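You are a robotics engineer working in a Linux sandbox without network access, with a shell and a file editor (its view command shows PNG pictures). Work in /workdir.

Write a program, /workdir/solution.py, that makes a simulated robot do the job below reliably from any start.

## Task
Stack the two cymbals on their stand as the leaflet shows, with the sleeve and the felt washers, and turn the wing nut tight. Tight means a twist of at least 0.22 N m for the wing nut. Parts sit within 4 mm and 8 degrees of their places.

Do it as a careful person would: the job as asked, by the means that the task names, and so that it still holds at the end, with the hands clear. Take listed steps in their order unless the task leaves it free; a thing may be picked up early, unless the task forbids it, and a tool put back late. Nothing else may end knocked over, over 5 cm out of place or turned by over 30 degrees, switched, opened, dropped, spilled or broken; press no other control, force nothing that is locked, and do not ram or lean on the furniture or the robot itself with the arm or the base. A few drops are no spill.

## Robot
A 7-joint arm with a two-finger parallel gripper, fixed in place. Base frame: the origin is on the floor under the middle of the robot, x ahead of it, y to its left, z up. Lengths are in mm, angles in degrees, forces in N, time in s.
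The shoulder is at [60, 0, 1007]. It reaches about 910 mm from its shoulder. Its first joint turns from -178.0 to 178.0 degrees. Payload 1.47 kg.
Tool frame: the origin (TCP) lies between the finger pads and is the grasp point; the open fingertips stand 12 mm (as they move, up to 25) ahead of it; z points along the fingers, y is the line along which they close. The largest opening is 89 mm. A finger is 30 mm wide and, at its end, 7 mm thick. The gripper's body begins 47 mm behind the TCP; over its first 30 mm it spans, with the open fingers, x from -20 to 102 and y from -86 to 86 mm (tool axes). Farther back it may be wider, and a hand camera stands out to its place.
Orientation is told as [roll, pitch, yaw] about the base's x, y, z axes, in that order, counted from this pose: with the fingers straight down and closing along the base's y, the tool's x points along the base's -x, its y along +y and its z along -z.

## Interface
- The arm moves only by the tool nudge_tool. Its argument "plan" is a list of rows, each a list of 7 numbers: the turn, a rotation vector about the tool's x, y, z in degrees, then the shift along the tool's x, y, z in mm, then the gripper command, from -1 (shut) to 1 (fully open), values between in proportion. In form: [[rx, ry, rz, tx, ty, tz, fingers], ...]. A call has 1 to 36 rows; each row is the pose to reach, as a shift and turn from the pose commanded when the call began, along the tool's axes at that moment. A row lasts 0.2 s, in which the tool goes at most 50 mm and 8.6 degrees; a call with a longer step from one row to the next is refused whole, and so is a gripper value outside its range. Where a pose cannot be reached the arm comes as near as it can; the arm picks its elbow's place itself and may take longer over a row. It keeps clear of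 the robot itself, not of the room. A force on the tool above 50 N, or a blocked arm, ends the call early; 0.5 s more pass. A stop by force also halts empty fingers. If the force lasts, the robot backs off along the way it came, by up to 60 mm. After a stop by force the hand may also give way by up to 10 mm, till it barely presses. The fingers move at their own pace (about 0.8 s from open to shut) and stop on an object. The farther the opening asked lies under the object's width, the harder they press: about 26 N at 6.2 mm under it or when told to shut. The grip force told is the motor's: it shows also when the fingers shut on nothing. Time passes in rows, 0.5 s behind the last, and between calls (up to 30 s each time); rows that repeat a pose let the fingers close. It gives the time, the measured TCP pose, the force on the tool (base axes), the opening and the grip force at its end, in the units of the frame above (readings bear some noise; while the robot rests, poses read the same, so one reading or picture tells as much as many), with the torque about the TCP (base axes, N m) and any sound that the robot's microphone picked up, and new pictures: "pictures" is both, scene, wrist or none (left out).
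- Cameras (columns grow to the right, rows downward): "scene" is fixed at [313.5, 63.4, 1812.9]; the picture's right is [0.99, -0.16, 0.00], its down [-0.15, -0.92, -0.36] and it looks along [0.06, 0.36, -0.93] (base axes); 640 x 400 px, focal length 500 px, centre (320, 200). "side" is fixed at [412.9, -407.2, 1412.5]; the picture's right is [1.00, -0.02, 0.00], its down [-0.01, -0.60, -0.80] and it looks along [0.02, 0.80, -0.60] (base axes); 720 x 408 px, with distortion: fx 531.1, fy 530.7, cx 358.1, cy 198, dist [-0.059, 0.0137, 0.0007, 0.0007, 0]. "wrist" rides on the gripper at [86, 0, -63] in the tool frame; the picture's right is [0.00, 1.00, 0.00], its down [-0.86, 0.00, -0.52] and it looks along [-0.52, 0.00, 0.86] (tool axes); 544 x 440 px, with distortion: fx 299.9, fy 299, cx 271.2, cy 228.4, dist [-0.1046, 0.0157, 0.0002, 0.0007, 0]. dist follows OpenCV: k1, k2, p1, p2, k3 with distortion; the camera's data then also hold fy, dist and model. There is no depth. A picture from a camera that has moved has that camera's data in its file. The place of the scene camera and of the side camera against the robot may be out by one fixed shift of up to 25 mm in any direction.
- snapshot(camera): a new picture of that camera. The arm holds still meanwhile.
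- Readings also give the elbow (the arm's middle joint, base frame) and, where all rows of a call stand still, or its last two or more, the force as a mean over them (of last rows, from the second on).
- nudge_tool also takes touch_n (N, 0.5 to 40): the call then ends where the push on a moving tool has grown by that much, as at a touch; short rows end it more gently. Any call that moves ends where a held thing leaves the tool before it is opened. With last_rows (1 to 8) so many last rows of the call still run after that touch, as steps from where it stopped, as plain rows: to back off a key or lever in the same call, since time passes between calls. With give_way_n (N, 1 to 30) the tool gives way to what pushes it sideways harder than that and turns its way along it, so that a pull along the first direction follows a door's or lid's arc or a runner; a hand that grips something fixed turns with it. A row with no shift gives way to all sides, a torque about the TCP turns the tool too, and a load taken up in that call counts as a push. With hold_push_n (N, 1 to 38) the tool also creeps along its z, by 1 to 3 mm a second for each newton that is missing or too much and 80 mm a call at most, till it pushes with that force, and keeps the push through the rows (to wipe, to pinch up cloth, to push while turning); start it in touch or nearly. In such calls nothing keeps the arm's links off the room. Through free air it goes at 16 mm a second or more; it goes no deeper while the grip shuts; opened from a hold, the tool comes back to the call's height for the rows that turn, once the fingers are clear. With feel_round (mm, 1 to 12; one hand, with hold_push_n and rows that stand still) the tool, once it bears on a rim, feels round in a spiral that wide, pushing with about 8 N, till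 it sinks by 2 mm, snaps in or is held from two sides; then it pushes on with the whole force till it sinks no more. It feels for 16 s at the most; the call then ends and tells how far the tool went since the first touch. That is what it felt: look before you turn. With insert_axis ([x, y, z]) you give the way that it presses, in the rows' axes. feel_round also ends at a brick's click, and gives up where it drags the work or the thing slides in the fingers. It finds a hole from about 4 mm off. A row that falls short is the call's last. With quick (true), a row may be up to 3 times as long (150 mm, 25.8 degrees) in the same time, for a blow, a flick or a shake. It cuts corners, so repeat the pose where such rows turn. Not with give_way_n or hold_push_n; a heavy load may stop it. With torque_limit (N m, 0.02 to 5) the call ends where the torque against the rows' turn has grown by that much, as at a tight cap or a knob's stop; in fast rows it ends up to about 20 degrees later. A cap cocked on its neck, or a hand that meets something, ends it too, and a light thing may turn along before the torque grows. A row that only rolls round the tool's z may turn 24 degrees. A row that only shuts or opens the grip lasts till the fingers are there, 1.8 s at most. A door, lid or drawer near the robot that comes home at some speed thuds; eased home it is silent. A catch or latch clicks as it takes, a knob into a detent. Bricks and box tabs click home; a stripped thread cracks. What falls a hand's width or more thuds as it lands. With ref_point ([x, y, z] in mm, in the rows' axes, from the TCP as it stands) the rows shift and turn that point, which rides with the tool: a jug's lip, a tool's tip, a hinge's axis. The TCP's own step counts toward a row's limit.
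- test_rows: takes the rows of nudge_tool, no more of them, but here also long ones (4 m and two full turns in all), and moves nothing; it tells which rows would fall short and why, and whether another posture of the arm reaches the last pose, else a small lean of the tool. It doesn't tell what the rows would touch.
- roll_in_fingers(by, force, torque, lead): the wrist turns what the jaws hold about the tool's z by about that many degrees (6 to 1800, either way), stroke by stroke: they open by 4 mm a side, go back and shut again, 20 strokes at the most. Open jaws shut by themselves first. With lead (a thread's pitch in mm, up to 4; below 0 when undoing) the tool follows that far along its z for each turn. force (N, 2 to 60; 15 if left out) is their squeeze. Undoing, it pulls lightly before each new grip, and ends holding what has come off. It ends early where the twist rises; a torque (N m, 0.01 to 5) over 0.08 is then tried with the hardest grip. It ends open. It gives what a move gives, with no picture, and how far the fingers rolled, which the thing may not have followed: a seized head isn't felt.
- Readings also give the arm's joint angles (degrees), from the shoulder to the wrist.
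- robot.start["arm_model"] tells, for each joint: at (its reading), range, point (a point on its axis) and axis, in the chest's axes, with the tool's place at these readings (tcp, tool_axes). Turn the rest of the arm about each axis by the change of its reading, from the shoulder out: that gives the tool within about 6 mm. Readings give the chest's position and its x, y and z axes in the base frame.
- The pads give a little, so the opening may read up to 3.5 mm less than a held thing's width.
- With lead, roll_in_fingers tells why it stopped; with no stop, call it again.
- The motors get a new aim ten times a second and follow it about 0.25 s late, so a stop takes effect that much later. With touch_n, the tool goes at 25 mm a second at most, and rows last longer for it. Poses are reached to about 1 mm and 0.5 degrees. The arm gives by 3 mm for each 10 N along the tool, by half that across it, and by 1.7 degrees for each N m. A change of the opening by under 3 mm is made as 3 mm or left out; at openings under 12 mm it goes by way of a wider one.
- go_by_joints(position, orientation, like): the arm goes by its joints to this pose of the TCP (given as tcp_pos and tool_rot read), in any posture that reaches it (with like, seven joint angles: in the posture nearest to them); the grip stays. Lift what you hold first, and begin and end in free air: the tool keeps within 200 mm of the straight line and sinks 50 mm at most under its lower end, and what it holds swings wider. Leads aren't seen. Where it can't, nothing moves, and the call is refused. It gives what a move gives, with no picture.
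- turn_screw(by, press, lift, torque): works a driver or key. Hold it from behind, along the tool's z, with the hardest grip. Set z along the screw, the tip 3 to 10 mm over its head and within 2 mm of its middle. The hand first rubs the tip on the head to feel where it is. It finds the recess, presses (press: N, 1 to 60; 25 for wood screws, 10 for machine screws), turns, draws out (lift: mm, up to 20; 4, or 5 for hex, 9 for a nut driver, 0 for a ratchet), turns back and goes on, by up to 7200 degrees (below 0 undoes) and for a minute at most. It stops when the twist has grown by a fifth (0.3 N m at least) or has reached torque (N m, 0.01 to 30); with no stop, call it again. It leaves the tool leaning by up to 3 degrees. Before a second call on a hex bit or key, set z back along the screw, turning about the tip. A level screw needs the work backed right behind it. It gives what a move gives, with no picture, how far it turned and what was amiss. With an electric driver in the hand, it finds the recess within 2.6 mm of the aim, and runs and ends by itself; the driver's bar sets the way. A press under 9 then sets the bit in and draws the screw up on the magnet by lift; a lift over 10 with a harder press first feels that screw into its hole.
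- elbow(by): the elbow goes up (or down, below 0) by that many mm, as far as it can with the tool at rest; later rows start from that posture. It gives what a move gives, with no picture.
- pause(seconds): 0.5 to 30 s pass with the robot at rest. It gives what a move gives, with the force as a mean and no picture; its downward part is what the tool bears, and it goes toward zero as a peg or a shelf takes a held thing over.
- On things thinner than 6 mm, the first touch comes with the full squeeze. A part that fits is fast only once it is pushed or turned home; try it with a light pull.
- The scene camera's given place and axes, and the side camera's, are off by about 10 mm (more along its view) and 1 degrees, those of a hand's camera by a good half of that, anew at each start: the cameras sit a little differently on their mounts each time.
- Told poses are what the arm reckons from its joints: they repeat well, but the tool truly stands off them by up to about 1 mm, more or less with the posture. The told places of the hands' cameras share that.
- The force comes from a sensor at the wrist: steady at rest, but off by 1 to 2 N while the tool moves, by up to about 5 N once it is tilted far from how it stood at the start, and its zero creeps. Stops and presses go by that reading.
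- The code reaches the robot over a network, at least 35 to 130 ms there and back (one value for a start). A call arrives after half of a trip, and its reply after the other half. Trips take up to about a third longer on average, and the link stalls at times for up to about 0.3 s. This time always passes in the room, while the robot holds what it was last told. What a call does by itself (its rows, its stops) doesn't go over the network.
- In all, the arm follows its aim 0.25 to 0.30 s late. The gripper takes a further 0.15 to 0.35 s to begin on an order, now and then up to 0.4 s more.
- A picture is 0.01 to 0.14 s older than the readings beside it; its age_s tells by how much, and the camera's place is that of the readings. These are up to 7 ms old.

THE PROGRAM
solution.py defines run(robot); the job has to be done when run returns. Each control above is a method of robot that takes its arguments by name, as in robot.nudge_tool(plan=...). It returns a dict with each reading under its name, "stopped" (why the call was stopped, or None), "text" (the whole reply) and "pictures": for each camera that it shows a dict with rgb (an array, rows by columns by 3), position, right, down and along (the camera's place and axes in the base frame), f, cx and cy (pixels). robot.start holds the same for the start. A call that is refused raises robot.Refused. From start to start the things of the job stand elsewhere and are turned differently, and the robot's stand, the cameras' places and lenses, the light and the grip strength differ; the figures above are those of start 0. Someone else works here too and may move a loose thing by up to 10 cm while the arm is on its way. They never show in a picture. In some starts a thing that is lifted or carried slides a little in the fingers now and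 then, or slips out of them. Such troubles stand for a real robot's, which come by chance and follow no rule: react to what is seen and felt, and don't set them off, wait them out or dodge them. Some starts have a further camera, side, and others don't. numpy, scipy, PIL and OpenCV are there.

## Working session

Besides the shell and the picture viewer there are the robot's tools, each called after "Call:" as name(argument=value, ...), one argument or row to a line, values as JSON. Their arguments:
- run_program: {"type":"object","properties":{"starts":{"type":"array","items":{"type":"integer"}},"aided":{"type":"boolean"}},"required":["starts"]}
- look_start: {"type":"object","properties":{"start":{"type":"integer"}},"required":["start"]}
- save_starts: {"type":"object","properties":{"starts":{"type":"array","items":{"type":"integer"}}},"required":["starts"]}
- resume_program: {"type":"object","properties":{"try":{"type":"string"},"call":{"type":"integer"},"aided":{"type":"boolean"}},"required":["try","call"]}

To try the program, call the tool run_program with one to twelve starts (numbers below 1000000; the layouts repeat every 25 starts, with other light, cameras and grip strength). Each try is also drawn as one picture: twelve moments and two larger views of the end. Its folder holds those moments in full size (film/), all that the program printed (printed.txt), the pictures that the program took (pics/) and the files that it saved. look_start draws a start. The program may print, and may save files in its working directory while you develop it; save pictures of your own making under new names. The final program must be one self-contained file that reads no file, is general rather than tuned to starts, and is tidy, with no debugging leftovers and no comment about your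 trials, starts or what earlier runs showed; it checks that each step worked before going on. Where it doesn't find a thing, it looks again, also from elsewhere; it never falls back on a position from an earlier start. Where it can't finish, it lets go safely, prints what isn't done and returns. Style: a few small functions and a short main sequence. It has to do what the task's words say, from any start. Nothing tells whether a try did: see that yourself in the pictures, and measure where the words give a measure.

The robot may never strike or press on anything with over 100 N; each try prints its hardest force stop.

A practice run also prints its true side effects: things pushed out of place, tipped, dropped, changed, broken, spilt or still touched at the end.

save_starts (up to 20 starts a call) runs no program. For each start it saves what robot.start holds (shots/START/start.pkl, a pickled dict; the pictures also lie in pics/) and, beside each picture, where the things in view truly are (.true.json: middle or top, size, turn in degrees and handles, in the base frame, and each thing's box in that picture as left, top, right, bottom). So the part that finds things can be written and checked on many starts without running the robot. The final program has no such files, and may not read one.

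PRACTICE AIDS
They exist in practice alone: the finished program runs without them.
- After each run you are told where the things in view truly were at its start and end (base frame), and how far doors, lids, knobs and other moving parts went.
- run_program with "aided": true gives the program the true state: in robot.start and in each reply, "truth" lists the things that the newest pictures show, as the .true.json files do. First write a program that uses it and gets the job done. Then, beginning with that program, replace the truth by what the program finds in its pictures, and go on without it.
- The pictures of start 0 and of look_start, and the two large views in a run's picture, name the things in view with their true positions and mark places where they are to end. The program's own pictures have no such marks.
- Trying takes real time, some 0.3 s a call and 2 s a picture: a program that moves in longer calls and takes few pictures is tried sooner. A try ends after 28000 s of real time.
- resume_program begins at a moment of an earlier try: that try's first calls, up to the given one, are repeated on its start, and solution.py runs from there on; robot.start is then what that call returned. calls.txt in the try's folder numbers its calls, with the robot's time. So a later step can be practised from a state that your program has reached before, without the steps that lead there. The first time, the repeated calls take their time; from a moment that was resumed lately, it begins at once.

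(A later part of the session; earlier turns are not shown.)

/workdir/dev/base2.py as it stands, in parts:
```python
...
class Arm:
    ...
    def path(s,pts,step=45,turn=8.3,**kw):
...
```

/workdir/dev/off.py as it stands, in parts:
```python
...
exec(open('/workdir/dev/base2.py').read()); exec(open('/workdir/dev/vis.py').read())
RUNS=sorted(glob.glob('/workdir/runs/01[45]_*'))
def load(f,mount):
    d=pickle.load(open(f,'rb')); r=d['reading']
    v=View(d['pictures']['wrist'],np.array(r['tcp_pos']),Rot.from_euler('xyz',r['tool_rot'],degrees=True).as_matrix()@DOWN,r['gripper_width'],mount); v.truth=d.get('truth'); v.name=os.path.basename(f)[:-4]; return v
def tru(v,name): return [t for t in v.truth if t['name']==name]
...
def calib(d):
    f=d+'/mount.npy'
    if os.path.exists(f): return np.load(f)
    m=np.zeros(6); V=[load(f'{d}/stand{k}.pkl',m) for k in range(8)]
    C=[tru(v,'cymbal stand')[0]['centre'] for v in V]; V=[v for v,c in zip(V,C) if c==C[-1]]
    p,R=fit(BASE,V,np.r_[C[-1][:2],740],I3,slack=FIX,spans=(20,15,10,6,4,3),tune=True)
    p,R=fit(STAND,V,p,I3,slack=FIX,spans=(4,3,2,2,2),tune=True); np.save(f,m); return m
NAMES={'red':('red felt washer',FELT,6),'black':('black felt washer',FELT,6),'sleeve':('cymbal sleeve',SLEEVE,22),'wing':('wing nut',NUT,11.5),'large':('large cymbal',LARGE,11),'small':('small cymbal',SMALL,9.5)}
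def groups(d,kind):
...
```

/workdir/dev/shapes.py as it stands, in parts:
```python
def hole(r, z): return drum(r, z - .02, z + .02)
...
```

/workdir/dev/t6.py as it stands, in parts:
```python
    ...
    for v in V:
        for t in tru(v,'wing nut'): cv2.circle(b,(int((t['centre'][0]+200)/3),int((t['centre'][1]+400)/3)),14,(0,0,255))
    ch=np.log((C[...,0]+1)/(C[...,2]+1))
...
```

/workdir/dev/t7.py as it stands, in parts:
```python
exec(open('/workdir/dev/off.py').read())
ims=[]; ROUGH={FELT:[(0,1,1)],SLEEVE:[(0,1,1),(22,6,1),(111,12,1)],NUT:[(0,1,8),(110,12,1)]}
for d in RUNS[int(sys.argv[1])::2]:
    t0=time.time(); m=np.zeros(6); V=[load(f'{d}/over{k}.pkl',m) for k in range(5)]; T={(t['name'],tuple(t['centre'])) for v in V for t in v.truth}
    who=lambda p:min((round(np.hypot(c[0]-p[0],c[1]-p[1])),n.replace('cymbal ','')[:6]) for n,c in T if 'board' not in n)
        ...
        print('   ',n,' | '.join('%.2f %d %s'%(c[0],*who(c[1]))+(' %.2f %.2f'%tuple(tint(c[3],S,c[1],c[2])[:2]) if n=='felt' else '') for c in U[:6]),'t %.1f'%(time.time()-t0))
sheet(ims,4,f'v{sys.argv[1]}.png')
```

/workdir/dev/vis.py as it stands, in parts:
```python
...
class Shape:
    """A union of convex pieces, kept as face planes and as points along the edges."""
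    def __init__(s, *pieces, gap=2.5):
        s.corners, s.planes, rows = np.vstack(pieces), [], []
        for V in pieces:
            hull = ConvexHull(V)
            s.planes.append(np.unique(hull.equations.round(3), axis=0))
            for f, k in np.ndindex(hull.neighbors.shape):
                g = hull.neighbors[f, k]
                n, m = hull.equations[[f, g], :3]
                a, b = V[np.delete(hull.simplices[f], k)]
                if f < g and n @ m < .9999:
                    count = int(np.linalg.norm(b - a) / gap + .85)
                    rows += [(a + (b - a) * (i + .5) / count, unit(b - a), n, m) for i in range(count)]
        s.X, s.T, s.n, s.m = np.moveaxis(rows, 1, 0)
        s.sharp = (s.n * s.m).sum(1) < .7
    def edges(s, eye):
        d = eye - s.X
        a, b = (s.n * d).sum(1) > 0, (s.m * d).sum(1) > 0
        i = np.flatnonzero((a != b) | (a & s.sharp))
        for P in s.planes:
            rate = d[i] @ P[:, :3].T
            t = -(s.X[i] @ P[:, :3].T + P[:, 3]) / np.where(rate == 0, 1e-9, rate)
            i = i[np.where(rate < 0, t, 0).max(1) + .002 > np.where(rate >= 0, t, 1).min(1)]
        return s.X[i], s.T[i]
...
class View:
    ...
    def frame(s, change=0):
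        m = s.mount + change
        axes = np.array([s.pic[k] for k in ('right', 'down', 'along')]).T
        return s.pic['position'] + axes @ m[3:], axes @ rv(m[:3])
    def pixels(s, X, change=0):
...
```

```bash
mkdir -p /workdir/src; cd /workdir; cat > src/a_geo.py <<'E'
"""Stacks two cymbals, a sleeve and three felts on their stand and turns the wing nut tight.

Things are found with the wrist camera by fitting edge models to its pictures; the camera's mount is
calibrated on the stand first. Lengths are in mm, angles in degrees, forces in N.
"""
from typing import NamedTuple

import cv2
import numpy as np
from scipy import ndimage
from scipy.spatial import ConvexHull
from scipy.spatial.transform import Rotation

norm = np.linalg.norm
UP = np.array([0, 0, 1.])
SHOULDER = np.array([60, 0, 1007.])
FINGERS_DOWN = np.diag([-1., 1, -1])
OPEN = 88.9


class Setback(Exception):
    """A step did not work; the text says why."""


# Geometry

class Pose(NamedTuple):
    p: np.ndarray
    R: np.ndarray = np.eye(3)

    def __call__(self, points):
        return self.p + points @ self.R.T

    def __matmul__(self, other):
        return Pose(self(other.p), self.R @ other.R)

    def inverse(self):
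        return Pose(-self.p @ self.R, self.R.T)

    def shifted(self, by):
        return Pose(self.p + by, self.R)

    def back(self, by):
        return self.shifted(-by * self.R[:, 2])


def turn(vector):
    return Rotation.from_rotvec(vector, degrees=True).as_matrix()


def vector_of(R):
    return Rotation.from_matrix(R).as_rotvec(degrees=True)


def angle(a, b):
    return np.degrees(np.arctan2(norm(np.cross(a, b)), a @ b))


def heading(a):
    return np.array([np.cos(np.radians(a)), np.sin(np.radians(a)), 0])


def apart(a, b):
    return norm((a - b)[..., :2], axis=-1)


def bearing(p):
    return np.degrees(np.arctan2(p[1] - SHOULDER[1], p[0] - SHOULDER[0]))


def polar(a, r, z):
    return np.r_[SHOULDER[:2], z] + r * heading(a)


def down(a, yaw=0, lean=0):
    """Fingers down at bearing a: the camera points outward but for yaw, the tips lean outward."""
    return turn(lean * heading(a - 90)) @ turn(UP * (a + yaw + 180)) @ FINGERS_DOWN


def twist(tool):
    """The tool's turn away from the wrist's middle posture."""
    return vector_of(down(bearing(tool.p)).T @ tool.R)


def stretch(tool):
    """Distance from the shoulder to the wrist; the straight arm gives 649."""
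    v = tool.back(247).p - SHOULDER
    along = v @ tool.R[:, 2]
    return np.hypot(np.sqrt(v @ v - along ** 2) - 76, along)


def between(a, b, step, spin):
    """Poses from a to b that go round the shoulder and keep off the last joint's ends."""
    ends = [np.r_[bearing(t.p), apart(t.p, SHOULDER), t.p[2], twist(t)] for t in (a, b)]
    count = 1
    while True:
        way = [Pose(polar(*q[:3]), down(q[0]) @ turn(q[3:])) for q in np.linspace(*ends, count + 1)]
        excess = max(max(norm(t.p - s.p) / step, norm(vector_of(s.R.T @ t.R)) / spin) for s, t in zip(way, way[1:]))
        if excess <= 1:
            return way[1:]
        count = int(np.ceil(count * excess))


def tip(width):
    """How far the fingertips stand ahead of the TCP."""
    return np.sqrt(55 ** 2 - (width / 2 - 9) ** 2) - 29.7


def finger(width, side):
    outline = (0, 38), (0, 0), (7, 0), (10, 11), (13, 22), (22, 34), (32, 47), (42, 60), (15, 70)
    return np.array([[x, side * (width / 2 + y), tip(width) - z] for x in (-15, -5, 5, 15) for y, z in outline])


def hand(width):
    """Points on the fingers, the housing and the camera, in the tool frame."""
    housing = [[44, 57, 0] * heading(a) - UP * z for a in range(0, 360, 15) for z in range(80, 300, 15)]
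    camera = [[x, y, -42] for x in range(-24, 110, 12) for y in range(-30, 31, 12)]
    return np.vstack([finger(width, 1), finger(width, -1), housing, camera])


E
cat > src/b_parts.py <<'E'
# The things of the job

class Shape:
    """A union of convex pieces, kept as face planes and as points along the edges."""

    def __init__(self, *pieces):
        self.pieces, self.corners, self.planes, rows = pieces, np.vstack(pieces), [], []
        for corners in pieces:
            hull = ConvexHull(corners)
            self.planes.append(np.unique(hull.equations.round(3), axis=0))
            for (face, k), other in np.ndenumerate(hull.neighbors):
                n, m = hull.equations[[face, other], :3]
                a, b = corners[np.delete(hull.simplices[face], k)]
                if face < other and n @ m < .9999:
                    count = int(norm(b - a) / 3 + .9)
                    rows += [(a + (b - a) * (i + .5) / count, (b - a) / norm(b - a), n, m) for i in range(count)]
        self.points, self.along, self.left, self.right = np.moveaxis(rows, 1, 0)
        self.sharp = (self.left * self.right).sum(1) < .7

    def edges(self, eye):
        """The outline and the sharp edges that show from eye: points and directions."""
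        sight = eye - self.points
        left, right = (self.left * sight).sum(1) > 0, (self.right * sight).sum(1) > 0
        i = np.flatnonzero((left != right) | (left & self.sharp))
        for planes in self.planes:
            rate = sight[i] @ planes[:, :3].T + 1e-9
            t = -(self.points[i] @ planes[:, :3].T + planes[:, 3]) / rate
            i = i[np.where(rate < 0, t, 0).max(1) + .002 > np.where(rate > 0, t, 1).min(1)]
        return self.points[i], self.along[i]


def lathe(*profile):
    angles = np.linspace(0, 360, int(20 + .6 * profile[0][0]), endpoint=False)
    return np.array([r * heading(a) + UP * z for r, z in profile for a in angles])


def drum(r, low, high):
    return lathe((r, low), (r, high))


def circle(r, z):
    return drum(r, z - .02, z + .02)


def wing(side):
    outline = (7.2, 12.6), (18.5, 22.4), (22.2, 22.4), (24.2, 16.4), (17, 5.8), (9.5, 3.2)
    return np.array([[side * x, y, z] for x, z in outline for y in (-2, 2)])


def cymbal(r, drop):
    return Shape(lathe((r, -drop), (35, -9)), lathe((35, -9), (23, .5), (12, 2)))


class Grip(NamedTuple):
    centre: float       # height on the part's axis at which the pads close
    depth: float        # how far the fingertips reach past that point
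    width: float
    squeeze: float      # the opening asked
    yaws: tuple         # turns of the closing line about the part's axis


class Part(NamedTuple):
    """The origin of a part is the lower mouth of its hole."""
    name: str
    shape: Shape
    colour: str
    seat: float         # height of the origin over the stand's foot, once the part is on
    lies: tuple         # ways to lie: tilt, number of headings, number of spins
    grips: tuple = ()
    rim: tuple = ()     # of a cymbal: radius, and depth below the origin


BOARD, POST_TOP, SLEEVE_TOP, ROD_TOP, NUT_HOME = 9, 69, 149, 167, 153.5
FOOT = Shape(drum(81.5, 0, 9))
STAND = Shape(*FOOT.pieces, circle(13.1, 105), lathe((3.8, 137), (3.8, 166.2), (3.2, ROD_TOP)))
POST = Shape(drum(16, -60, 0), drum(5, 0, 10))
ANY_YAW = tuple(range(0, 360, 15))
FELT = dict(shape=Shape(drum(19, .8, 11.5), circle(7.3, 11.5)), lies=((0, 1, 1), (22, 6, 1), (90, 12, 1)),
            grips=(Grip(7, 5, 38, 29, ANY_YAW),))
SLEEVE = Part('sleeve', Shape(drum(19, .8, 9.2), lathe((5.5, 9), (5.5, 42), (4.8, 44.6))), 'black', 105,
              ((0, 1, 1), (22, 8, 1), (111, 18, 1)), (Grip(28, 11, 11.4, 0, ANY_YAW),))
NUT = Part('wing nut', Shape(drum(10.3, .4, 12.6), circle(4.2, .4), circle(4.2, 12.6), wing(1), wing(-1)), 'steel', 162.5,
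           ((0, 1, 12), (28, 6, 12), (90, 24, 1), (110, 24, 1), (129, 24, 1), (180, 1, 12)),
           (Grip(8, 5.5, 21, 0, (0, 180)), Grip(16.4, 6, 48.5, 0, (90, 270))))
STACK = (SLEEVE,
         Part('red felt', colour='red', seat=115, **FELT),
         Part('large cymbal', cymbal(100, 18.7), 'brass', 127, ((0, 1, 1),), rim=(100, 20)),
         Part('first black felt', colour='black', seat=129, **FELT),
         Part('small cymbal', cymbal(75, 15), 'brass', 141, ((0, 1, 1),), rim=(75, 17)),
         Part('second black felt', colour='black', seat=143, **FELT),
         NUT)


def resting(part, table):
    """The poses in which a part may lie, but for its place on the table."""
    poses = [Pose(UP * (table + POST_TOP))] if part.rim else []
    for tilt, headings, spins in part.lies:
        for i, j in np.ndindex(headings, spins):
            R = turn(UP * i * 360 / headings) @ turn([tilt, 0, 0]) @ turn(UP * j * 180 / spins)
            floor = table - (part.shape.corners @ R[2]).min()
            poses += [Pose(UP * (floor + lift), R) for lift in ([0] if 0 < tilt < 60 else [0, BOARD])]
    return poses


E
cat > src/c_vision.py <<'E'
# Seeing

FAINT = .015 ** 2       # energy of an edge that counts half
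CELL = 3
GRID = np.moveaxis(np.mgrid[-250:1100:CELL, -450:950:CELL, 0:1], 0, -1)[:, :, 0].astype(float)


def sample(image, uv):
    out = cv2.remap(image, uv.astype('f4').reshape(len(uv), -1, 2), None, cv2.INTER_LINEAR)
    return out.reshape(uv.shape[:-1] + image.shape[2:])


def across(field, uv, normals):
    """The part of an edge field that runs across the normals."""
    x, y = np.moveaxis(normals, -1, 0)
    edge = sample(field, uv)
    return edge[..., 0] * (x * x - y * y) + edge[..., 1] * 2 * x * y


class View:
    """A wrist picture as an edge field. All views share mount, the correction to the camera's told pose."""

    def __init__(self, picture, tool, width, mount):
        self.picture, self.mount, self.blurred = picture, mount, {}
        self.rgb = cv2.GaussianBlur(picture['rgb'].astype('f4'), (0, 0), .8)
        root = np.sqrt(self.rgb / np.median(self.rgb))
        gx, gy = cv2.Sobel(root, -1, 1, 0) / 8, cv2.Sobel(root, -1, 0, 1) / 8
        self.free = np.zeros(root.shape[:2], 'u1')
        self.free[3:-30, 3:-3] = 1
        for side in (-1, 1):
            hull = cv2.convexHull(self.pixels(tool(finger(width, side))).astype('i4'))
            cv2.polylines(cv2.fillConvexPoly(self.free, hull, 0), [hull], True, 0, 10)
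        self.edge = np.dstack([(gx * gx - gy * gy).mean(2), (2 * gx * gy).mean(2)]) * self.free[..., None]
        self.even = self.edge / (norm(self.edge, axis=2, keepdims=True) + FAINT)

    def camera(self, change=0):
        told = Pose(np.array(self.picture['position']), np.array([self.picture[k] for k in ('right', 'down', 'along')]).T)
        mount = self.mount + change
        return told @ Pose(mount[3:], turn(mount[:3]))

    def pixels(self, points, change=0):
        q, lens = self.camera(change).inverse()(points), self.picture
        x, y = np.moveaxis(q[..., :2] / np.maximum(q[..., 2:], 1), -1, 0)
        k1, k2, p1, p2, k3 = lens['dist']
        r = np.minimum(x * x + y * y, 2)
        k = 1 + r * (k1 + r * (k2 + r * k3)) + 2 * (p1 * y + p2 * x)
        return np.stack([(x * k + p2 * r) * lens['f'] + lens['cx'], (y * k + p1 * r) * lens['fy'] + lens['cy']], -1)

    def shows(self, points):
        return sample(self.free, self.pixels(points)) > 0

    def outline(self, shape, pose):
        """The visible edge points of a shape: in space, in the picture, and their normals there."""
        points, along = shape.edges(pose.inverse()(self.camera().p))
        uv, ahead = self.pixels(pose(np.array([points, points + along])))
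        normals = (ahead - uv) @ [[0, 1], [-1, 0]]
        keep = sample(self.free, uv) > 0
        return pose(points[keep]), uv[keep], normals[keep] / (norm(normals[keep], axis=1, keepdims=True) + 1e-9)

    def support(self, uv, normals, blur):
        if blur not in self.blurred:
            self.blurred[blur] = cv2.GaussianBlur(self.even, (0, 0), blur)
        return across(self.blurred[blur], uv, normals).sum(-1) if uv.size else 0

    def offsets(self, uv, normals, span):
        """How far along each normal the best edge lies, and its weight."""
        t = np.arange(-span - 1, span + 1.1, .5)
        e = np.sqrt(np.maximum(across(self.edge, uv[:, None] + t[:, None] * normals[:, None], normals[:, None]), 0))
        t, a, b, c = t[2:-2], e[:, :-4], e[:, 2:-2], e[:, 4:]
        peak = b * (b >= e[:, 1:-3]) * (b >= e[:, 3:-1]) * np.exp(-(t / span) ** 2)
        k = np.arange(len(e)), peak.argmax(1)
        fine = np.clip((c[k] - a[k]) / (4 * b[k] - 2 * a[k] - 2 * c[k] + 1e-9), -.5, .5)
        return t[k[1]] + fine, peak[k] ** 2 / (peak[k] ** 2 + FAINT)


def score(shape, views, pose):
    """The share of a shape's edges that the pictures bear out."""
    outlines = [view.outline(shape, pose)[1:] for view in views]
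    return sum(v.support(*o, .6) for v, o in zip(views, outlines)) / (sum(len(o[0]) for o in outlines) + 20)


def fit(shape, views, pose, slack=(30,) * 6, spans=(5, 4, 3, 3, 2, 2, 2, 2), axes=np.eye(3), tune=False):
    """Pulls a pose onto the edges. slack is the likely turn and shift about axes; tune fits the mount too."""
    stiff = 1 / np.r_[slack, np.repeat([1, 10], 3 * tune)].clip(1e-3) ** 2
    total = np.r_[np.zeros(6), views[0].mount[:6 * tune]]
    for span in spans:
        H, g = np.diag(stiff), -stiff * total
        for view in views:
            points, uv, normals = view.outline(shape, pose)
            if len(points):
                offset, weight = view.offsets(uv, normals, span)
                weight /= 1 + (4 * offset / span) ** 2
                moves = [np.radians(np.cross(a, points - pose.p)) for a in axes.T] + list(axes.T)
                moved = [*view.pixels(np.array([points + .1 * m for m in moves]))]
                moved += [view.pixels(points, .1 * e) for e in np.eye(6 * tune)]
                J = 10 * ((moved - uv) * normals).sum(2)
                H, g = H + J * weight @ J.T, g + J * weight @ offset
        step = np.linalg.solve(H, g)
        total += step
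        pose = Pose(pose.p + axes @ step[3:6], turn(axes @ step[:3]) @ pose.R)
        views[0].mount[:6 * tune] += step[6:]
    return pose


def match(shape, views, poses, span, step, tries=3, blur=2, **options):
    """Slides each pose over a level square, fits the likeliest and gives the best with its score."""
    shifts = np.mgrid[-span:span + .1:step, -span:span + .1:step, 0:1].reshape(3, -1).T
    found = []
    for pose in poses:
        total, count = np.zeros(len(shifts)), 20
        for view in views:
            points, _, normals = view.outline(shape, pose)
            k = len(points) // 60 + 1
            total += k * view.support(view.pixels(points[::k] + shifts[:, None]), normals[::k], blur)
            count += len(points)
        found.append((total.max() / count, pose.shifted(shifts[total.argmax()])))
    fits = [fit(shape, views, pose, **options) for _, pose in sorted(found, key=lambda f: -f[0])[:tries]]
    return max(((score(shape, views, pose), pose) for pose in fits), key=lambda f: f[0])


def colour_fits(part, views, pose):
    ring = pose(lathe((50, -10) if part.rim else (13, 9)))
    seen = np.vstack([sample(v.rgb, v.pixels(ring))[v.shows(ring)] / np.median(v.rgb[..., 1]) for v in views])
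    r, g, b = np.median(seen, 0) if len(seen) else (1, 1, 1)
    return dict(red=r > 1.7 * g and g < 1.6 * b, black=r < 1.5 * g and g < .75, brass=r > 1.4 * b, steel=True)[part.colour]


def mosaic(views, z):
    """The plane at height z, blended over the views: colour, edge strength and cornerness."""
    total, weight, plane = 0, 1e-6, GRID + UP * z
    for view in views:
        strength = norm(view.even, axis=2)
        corner = cv2.GaussianBlur(strength, (0, 0), 7) - norm(cv2.GaussianBlur(view.even, (0, 0), 7), axis=2)
        w = view.shows(plane)[..., None] / (1 + (norm(plane - view.camera().p, axis=2, keepdims=True) / 400) ** 6)
        total = total + w * sample(np.dstack([view.rgb, norm(view.edge, axis=2) ** .5, corner]), view.pixels(plane))
        weight = weight + w
    total /= weight
    return total[..., :3], total[..., 3], total[..., 4]


def grown(mask, by):
    """A mask of the grid widened by so many mm, or narrowed if below 0."""
    if by < 0:
        return ndimage.distance_transform_edt(mask) * CELL > -by
    return ndimage.distance_transform_edt(~mask) * CELL <= by


def dark_disc(colour):
    """The place that looks most like the stand's foot: dark within, and light all round."""
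    light = np.log(colour[..., 1] + 1).astype('f4')
    light[colour[..., 1] < 1] = np.median(light[light > 1])
    r = CELL * np.hypot(*np.mgrid[-40:41, -40:41])
    inner, outer = (cv2.filter2D(light, -1, (k / k.sum()).astype('f4')) for k in ((r > 40) & (r < 70), (r > 92) & (r < 115)))
    reach = apart(GRID, SHOULDER)
    return GRID.reshape(-1, 3)[np.argmax((outer - inner) * (reach > 390) * (reach < 800))]


def surfaces(colour, edges, stand):
    """Masks of the bare table, of the boards and of the whole table top."""
    ring = abs(apart(GRID, stand) - 115) < 15
    tone = np.log(colour + 1) - np.median(np.log(colour[ring] + 1), 0)
    plain = (np.ptp(tone, axis=2) < .12) & (abs(tone[..., 1]) < .6) & (edges < .02)
    label = ndimage.label(grown(plain, -5))[0]
    bare = grown(np.isin(label, label[ring & (label > 0)]), 5) & plain
    top = cv2.fillConvexPoly(np.zeros(bare.shape, 'u1'), cv2.convexHull(cv2.findNonZero(bare.astype('u1'))), 1) > 0
    wood = ndimage.binary_fill_holes(top & (tone[..., 0] - tone[..., 2] > .3))
    return bare, grown(grown(wood, -65), 95) & wood, top


E
cat > dev/off2.py <<'E'
import glob,os,time,sys,pickle
for f in sorted(glob.glob('/workdir/src/[a-e]_*.py')): exec(compile(open(f).read(),f,'exec'))
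RUNS=sorted(glob.glob('/workdir/runs/01[45]_*'))
def load(f,mount):
    d=pickle.load(open(f,'rb')); r=d['reading']
    tool=Pose(np.array(r['tcp_pos']),Rotation.from_euler('xyz',r['tool_rot'],degrees=True).as_matrix()@FINGERS_DOWN)
    v=View(d['pictures']['wrist'],tool,r['gripper_width'],d['mount'].copy() if mount is None else mount); v.tool=tool; v.r=r; v.truth=d.get('truth'); v.name=os.path.basename(f)[:-4]; return v
def tru(v,name): return [t for t in v.truth if t['name']==name]
def draw(v,items,size=120,zoom=3,c=None):
    im=np.ascontiguousarray(v.picture['rgb'][:,:,::-1]); im=(255*(im/255.)**.8).astype('u1')
    c=np.array([272,220]) if size>=440 else v.pixels(items[0][1].p if c is None else c); o=np.round(c-size/2)
    im=cv2.warpAffine(im,np.array([[zoom,0,-o[0]*zoom],[0,zoom,-o[1]*zoom]],float),(int(size*zoom),int(size*zoom)),flags=cv2.INTER_CUBIC)
    for s,T in items:
        for q in v.outline(s,T)[1]: cv2.circle(im,tuple(int(x) for x in (q-o)*zoom*16),12,(0,255,0),-1,cv2.LINE_AA,4)
    cv2.putText(im,v.name,(3,12),0,.4,(0,255,255)); return im
def sheet(ims,cols,f='v.png'):
    while len(ims)%cols: ims.append(ims[0]*0)
    cv2.imwrite('/workdir/dev/'+f,np.vstack([np.hstack(ims[i:i+cols]) for i in range(0,len(ims),cols)]))
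def calib(d): return np.load(d+'/mount.npy')
E
cat > dev/t8.py <<'E'
exec(open('/workdir/dev/off2.py').read())
ims=[]
for d in RUNS[int(sys.argv[1])::2]:
    t0=time.time(); V=[load(f'{d}/over{k}.pkl',np.zeros(6)) for k in (1,2,3)]
    S=dark_disc(mosaic(V,750)[0]); m=calib(d); V=[load(f'{d}/over{k}.pkl',m) for k in range(5)]
    T={(t['name'],tuple(t['centre'])) for v in V for t in v.truth}
    who=lambda p:min((round(np.hypot(c[0]-p[0],c[1]-p[1])),n.replace('cymbal ','')[:6]) for n,c in T if 'board' not in n)
    col,ed,co=mosaic(V,750); bare,wood,top=surfaces(col,ed,S); print(d[-2:],who(S),end=' ')
    known=grown(grown(bare|wood,45),-30); mask=known&(apart(GRID,S)>95)&(apart(GRID,SHOULDER)<880)
    tiles=[polar(a,r,0) for r in (450,590,730,870) for a in np.arange(-20,110,140*57/r)]
    for part in STACK[2],STACK[4]:
        s,P=match(part.shape,V,[q.shifted(t) for t in tiles for q in resting(part,740)[:2]],72,4,blur=3,tries=4); print('%.2f'%s,who(P.p),round(P.p[2]),colour_fits(part,V,P),end=' ')
        mask&=apart(GRID,P.p)>part.rim[0]-5
    i=(co==ndimage.maximum_filter(co,11))&mask&(co>.1); o=np.argsort(-co[i])[:16]; P=GRID[i][o]; CO=co[i][o]
    im=col[...,::-1].astype('u1').copy(); im[bare]+=np.array([0,40,0],'u1'); im[wood]//=np.array([1,1,2],'u1'); im[~known]//=3
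    for p in P: cv2.circle(im,(int((p[1]+450)/3),int((p[0]+250)/3)),7,(0,0,255))
    ims.append(im); print('t %.1f'%(time.time()-t0)); taken=[]
    for part,n in ((STACK[1],1),(STACK[0],1),(STACK[3],2),(NUT,1)):
        poses=resting(part,740); C=[]
        for p,c in list(zip(P,CO)):
            if any(apart(p,q)<30 for q in taken) or (part is NUT and len(C)>=6): continue
            W=[v for v in V if v.shows((p+UP*750)[None])[0]]
            s,q=match(part.shape,W,[q.shifted(p) for q in poses],18,3,blur=1.5,spans=(3,2,2))
            if colour_fits(part,W,q) and all(apart(q.p,u)>30 for u in taken): C.append((s,q,c))
        C.sort(key=lambda f:-f[0]); U=[]
        for c in C:
            if all(apart(c[1].p,u[1].p)>25 for u in U): U.append(c)
        taken+=[u[1].p for u in U[:n]]
        print('   ',part.name[:6],' | '.join('%.2f c%.2f %d %s'%(c[0],c[2],*who(c[1].p)) for c in U[:4]),'t %.1f'%(time.time()-t0))
sheet(ims,4,f'v{sys.argv[1]}.png')
E
export OMP_NUM_THREADS=1; python3 dev/t8.py 0 > /tmp/a 2>&1 & python3 dev/t8.py 1 >/tmp/b 2>&1; wait; cat /tmp/a /tmp/b
```

```text
31 (1, 'stand') 0.77 (1, 'large ') 808 True 0.73 (1, 'small ') 808 True t 5.6
    red fe 0.78 c0.60 2 red fe t 7.4
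    sleeve 0.75 c0.55 1 sleeve | 0.61 c0.51 2 black  | 0.47 c0.50 1 black  t 9.7
    first  0.77 c0.51 1 black  | 0.72 c0.50 1 black  | 0.37 c0.71 17 wing n t 11.2
    wing n 0.42 c0.38 35 red fe | 0.42 c0.71 12 wing n | 0.37 c0.34 83 sleeve | 0.33 c0.38 169 black  t 15.6
51 (4, 'stand') 0.80 (1, 'large ') 809 True 0.76 (0, 'small ') 809 True t 5.5
    red fe 0.71 c0.62 4 red fe t 7.2
    sleeve 0.76 c0.50 1 sleeve | 0.58 c0.49 3 black  | 0.53 c0.54 1 black  | 0.39 c0.37 71 black  t 9.5
    first  0.79 c0.54 3 black  | 0.78 c0.49 1 black  | 0.30 c0.37 67 black  t 10.8
    wing n 0.34 c0.37 59 black  | 0.31 c0.37 60 blue s | 0.26 c0.45 42 yellow | 0.25 c0.35 216 leafle t 15.3
53 (4, 'stand') 0.71 (0, 'large ') 807 True 0.70 (2, 'small ') 809 True t 4.9
    red fe 0.83 c0.60 3 red fe | 0.24 c0.35 13 red sy t 6.1
    sleeve 0.60 c0.59 10 sleeve | 0.58 c0.57 2 black  | 0.48 c0.52 1 black  t 7.7
    first  0.71 c0.52 2 black  | 0.65 c0.57 3 black  t 9.0
    wing n 0.38 c0.58 0 wing n | 0.37 c0.37 44 black  | 0.31 c0.36 91 black  | 0.28 c0.40 114 black  t 15.2
58 (9, 'stand') 0.77 (1, 'large ') 808 True 0.72 (1, 'small ') 808 True t 4.7
    red fe 0.84 c0.58 1 red fe t 6.3
    sleeve 0.66 c0.58 9 sleeve | 0.55 c0.56 3 black  | 0.36 c0.47 3 black  | 0.27 c0.48 84 red sy t 8.6
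    first  0.73 c0.56 4 black  | 0.53 c0.52 2 black  | 0.25 c0.48 85 red sy | 0.21 c0.31 68 black  t 10.0
    wing n 0.35 c0.66 2 wing n | 0.33 c0.39 180 large  | 0.25 c0.34 150 large  | 0.24 c0.48 97 red sy t 14.2
62 (10, 'stand') 0.76 (1, 'large ') 809 True 0.74 (0, 'small ') 808 True t 5.5
    red fe 0.76 c0.58 1 red fe t 7.5
    sleeve 0.69 c0.61 7 sleeve | 0.51 c0.49 2 black  | 0.50 c0.40 2 black  t 10.2
    first  0.73 c0.49 2 black  | 0.59 c0.40 2 black  t 12.0
    wing n 0.39 c0.67 2 wing n | 0.28 c0.33 163 sleeve | 0.27 c0.34 135 small  | 0.26 c0.48 74 yellow t 17.0
66 (3, 'stand') 0.78 (2, 'large ') 810 True 0.71 (2, 'small ') 809 True t 5.8
    red fe 0.78 c0.59 2 red fe t 7.6
    sleeve 0.67 c0.54 1 black  | 0.66 c0.60 0 sleeve | 0.57 c0.50 1 black  | 0.27 c0.54 9 wing n t 9.6
    first  0.75 c0.50 1 black  | 0.58 c0.60 3 sleeve | 0.32 c0.48 15 red sy t 11.0
    wing n 0.40 c0.54 1 wing n | 0.27 c0.37 184 sleeve | 0.27 c0.45 237 large  | 0.26 c0.48 14 red sy t 15.3
73 (14, 'stand') 0.77 (1, 'large ') 810 True 0.78 (1, 'small ') 809 True t 5.0
    red fe 0.77 c0.56 3 red fe t 7.4
    sleeve 0.76 c0.57 2 sleeve | 0.51 c0.53 2 black  | 0.49 c0.59 1 black  | 0.22 c0.52 4 wing n t 10.6
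    first  0.77 c0.53 2 black  | 0.75 c0.59 3 black  | 0.26 c0.52 7 wing n | 0.24 c0.44 13 purple t 12.7
    wing n 0.34 c0.52 0 wing n | 0.29 c0.42 103 large  | 0.27 c0.37 141 large  | 0.22 c0.39 108 wing n t 18.6
43 (8, 'stand') 0.74 (1, 'large ') 807 True 0.74 (2, 'small ') 808 True t 5.9
    red fe 0.76 c0.57 2 red fe t 8.0
    sleeve 0.72 c0.59 2 sleeve | 0.50 c0.52 2 black  | 0.45 c0.56 2 black  | 0.27 c0.34 90 red fe t 10.5
    first  0.72 c0.52 2 black  | 0.67 c0.56 2 black  | 0.33 c0.35 208 red fe | 0.27 c0.34 101 red fe t 12.1
    wing n 0.34 c0.48 8 wing n | 0.26 c0.38 158 black  | 0.23 c0.35 169 sleeve | 0.22 c0.35 208 red fe t 17.5
52 (13, 'stand') 0.77 (2, 'large ') 808 True 0.71 (3, 'small ') 807 True t 4.8
    red fe 0.78 c0.59 4 red fe | 0.32 c0.50 10 yellow t 6.4
    sleeve 0.67 c0.60 11 sleeve | 0.52 c0.59 4 black  | 0.50 c0.58 2 black  | 0.29 c0.50 12 yellow t 8.0
    first  0.76 c0.59 2 black  | 0.71 c0.58 2 black  | 0.24 c0.32 149 red fe t 9.1
    wing n 0.40 c0.68 3 wing n | 0.38 c0.41 214 large  | 0.27 c0.33 135 large  | 0.23 c0.36 86 sleeve t 12.7
55 (6, 'stand') 0.79 (1, 'large ') 809 True 0.74 (1, 'small ') 809 True t 5.4
    red fe 0.79 c0.61 1 red fe | 0.29 c0.48 11 yellow t 7.2
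    sleeve 0.75 c0.54 1 sleeve | 0.70 c0.51 2 black  | 0.56 c0.51 3 black  | 0.28 c0.48 16 yellow t 9.7
    first  0.74 c0.51 2 black  | 0.71 c0.51 1 black  | 0.27 c0.46 46 yellow t 10.9
    wing n 0.38 c0.61 1 wing n | 0.36 c0.41 182 large  | 0.35 c0.37 61 black  | 0.26 c0.37 96 sleeve t 16.6
59 (12, 'stand') 0.79 (1, 'large ') 809 True 0.77 (1, 'small ') 809 True t 5.1
    red fe 0.65 c0.57 3 red fe | 0.27 c0.46 13 yellow t 6.6
    sleeve 0.79 c0.56 1 sleeve | 0.55 c0.47 2 black  | 0.39 c0.52 1 black  | 0.30 c0.46 11 yellow t 8.8
    first  0.68 c0.58 4 black  | 0.57 c0.52 1 black  t 9.9
    wing n 0.37 c0.56 7 wing n | 0.27 c0.37 44 black  | 0.23 c0.46 23 red sy | 0.22 c0.40 203 leafle t 14.9
63 (4, 'stand') 0.76 (2, 'large ') 808 True 0.71 (0, 'small ') 808 True t 5.5
    red fe 0.75 c0.56 1 red fe t 7.6
    sleeve 0.71 c0.50 1 sleeve | 0.55 c0.53 3 black  | 0.50 c0.44 1 black  t 9.7
    first  0.74 c0.53 0 black  | 0.66 c0.44 1 black  t 11.2
    wing n 0.33 c0.33 129 large  | 0.30 c0.35 83 sleeve | 0.27 c0.37 85 wing n | 0.26 c0.71 11 wing n t 16.5
72 (9, 'stand') 0.76 (1, 'large ') 808 True 0.76 (1, 'small ') 807 True t 5.3
    red fe 0.77 c0.65 2 red fe t 6.8
    sleeve 0.74 c0.57 0 sleeve | 0.67 c0.54 2 black  | 0.53 c0.52 1 black  | 0.19 c0.32 153 black  t 8.8
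    first  0.71 c0.54 3 black  | 0.63 c0.52 1 black  | 0.38 c0.61 5 wing n | 0.29 c0.32 162 black  t 10.0
    wing n 0.36 c0.61 1 wing n | 0.27 c0.43 231 large  | 0.27 c0.34 138 large  | 0.25 c0.36 98 red fe t 14.5
74 (11, 'stand') 0.78 (1, 'large ') 809 True 0.72 (2, 'small ') 808 True t 5.2
    red fe 0.84 c0.55 1 red fe | 0.29 c0.45 11 yellow t 7.1
    sleeve 0.73 c0.48 3 sleeve | 0.51 c0.56 3 black  | 0.41 c0.52 3 black  | 0.31 c0.46 38 yellow t 9.5
    first  0.75 c0.56 3 black  | 0.62 c0.43 3 black  | 0.24 c0.57 2 wing n t 11.1
    wing n 0.37 c0.57 1 wing n | 0.32 c0.41 202 large  | 0.25 c0.34 155 wing n | 0.23 c0.36 238 small  t 16.4
```

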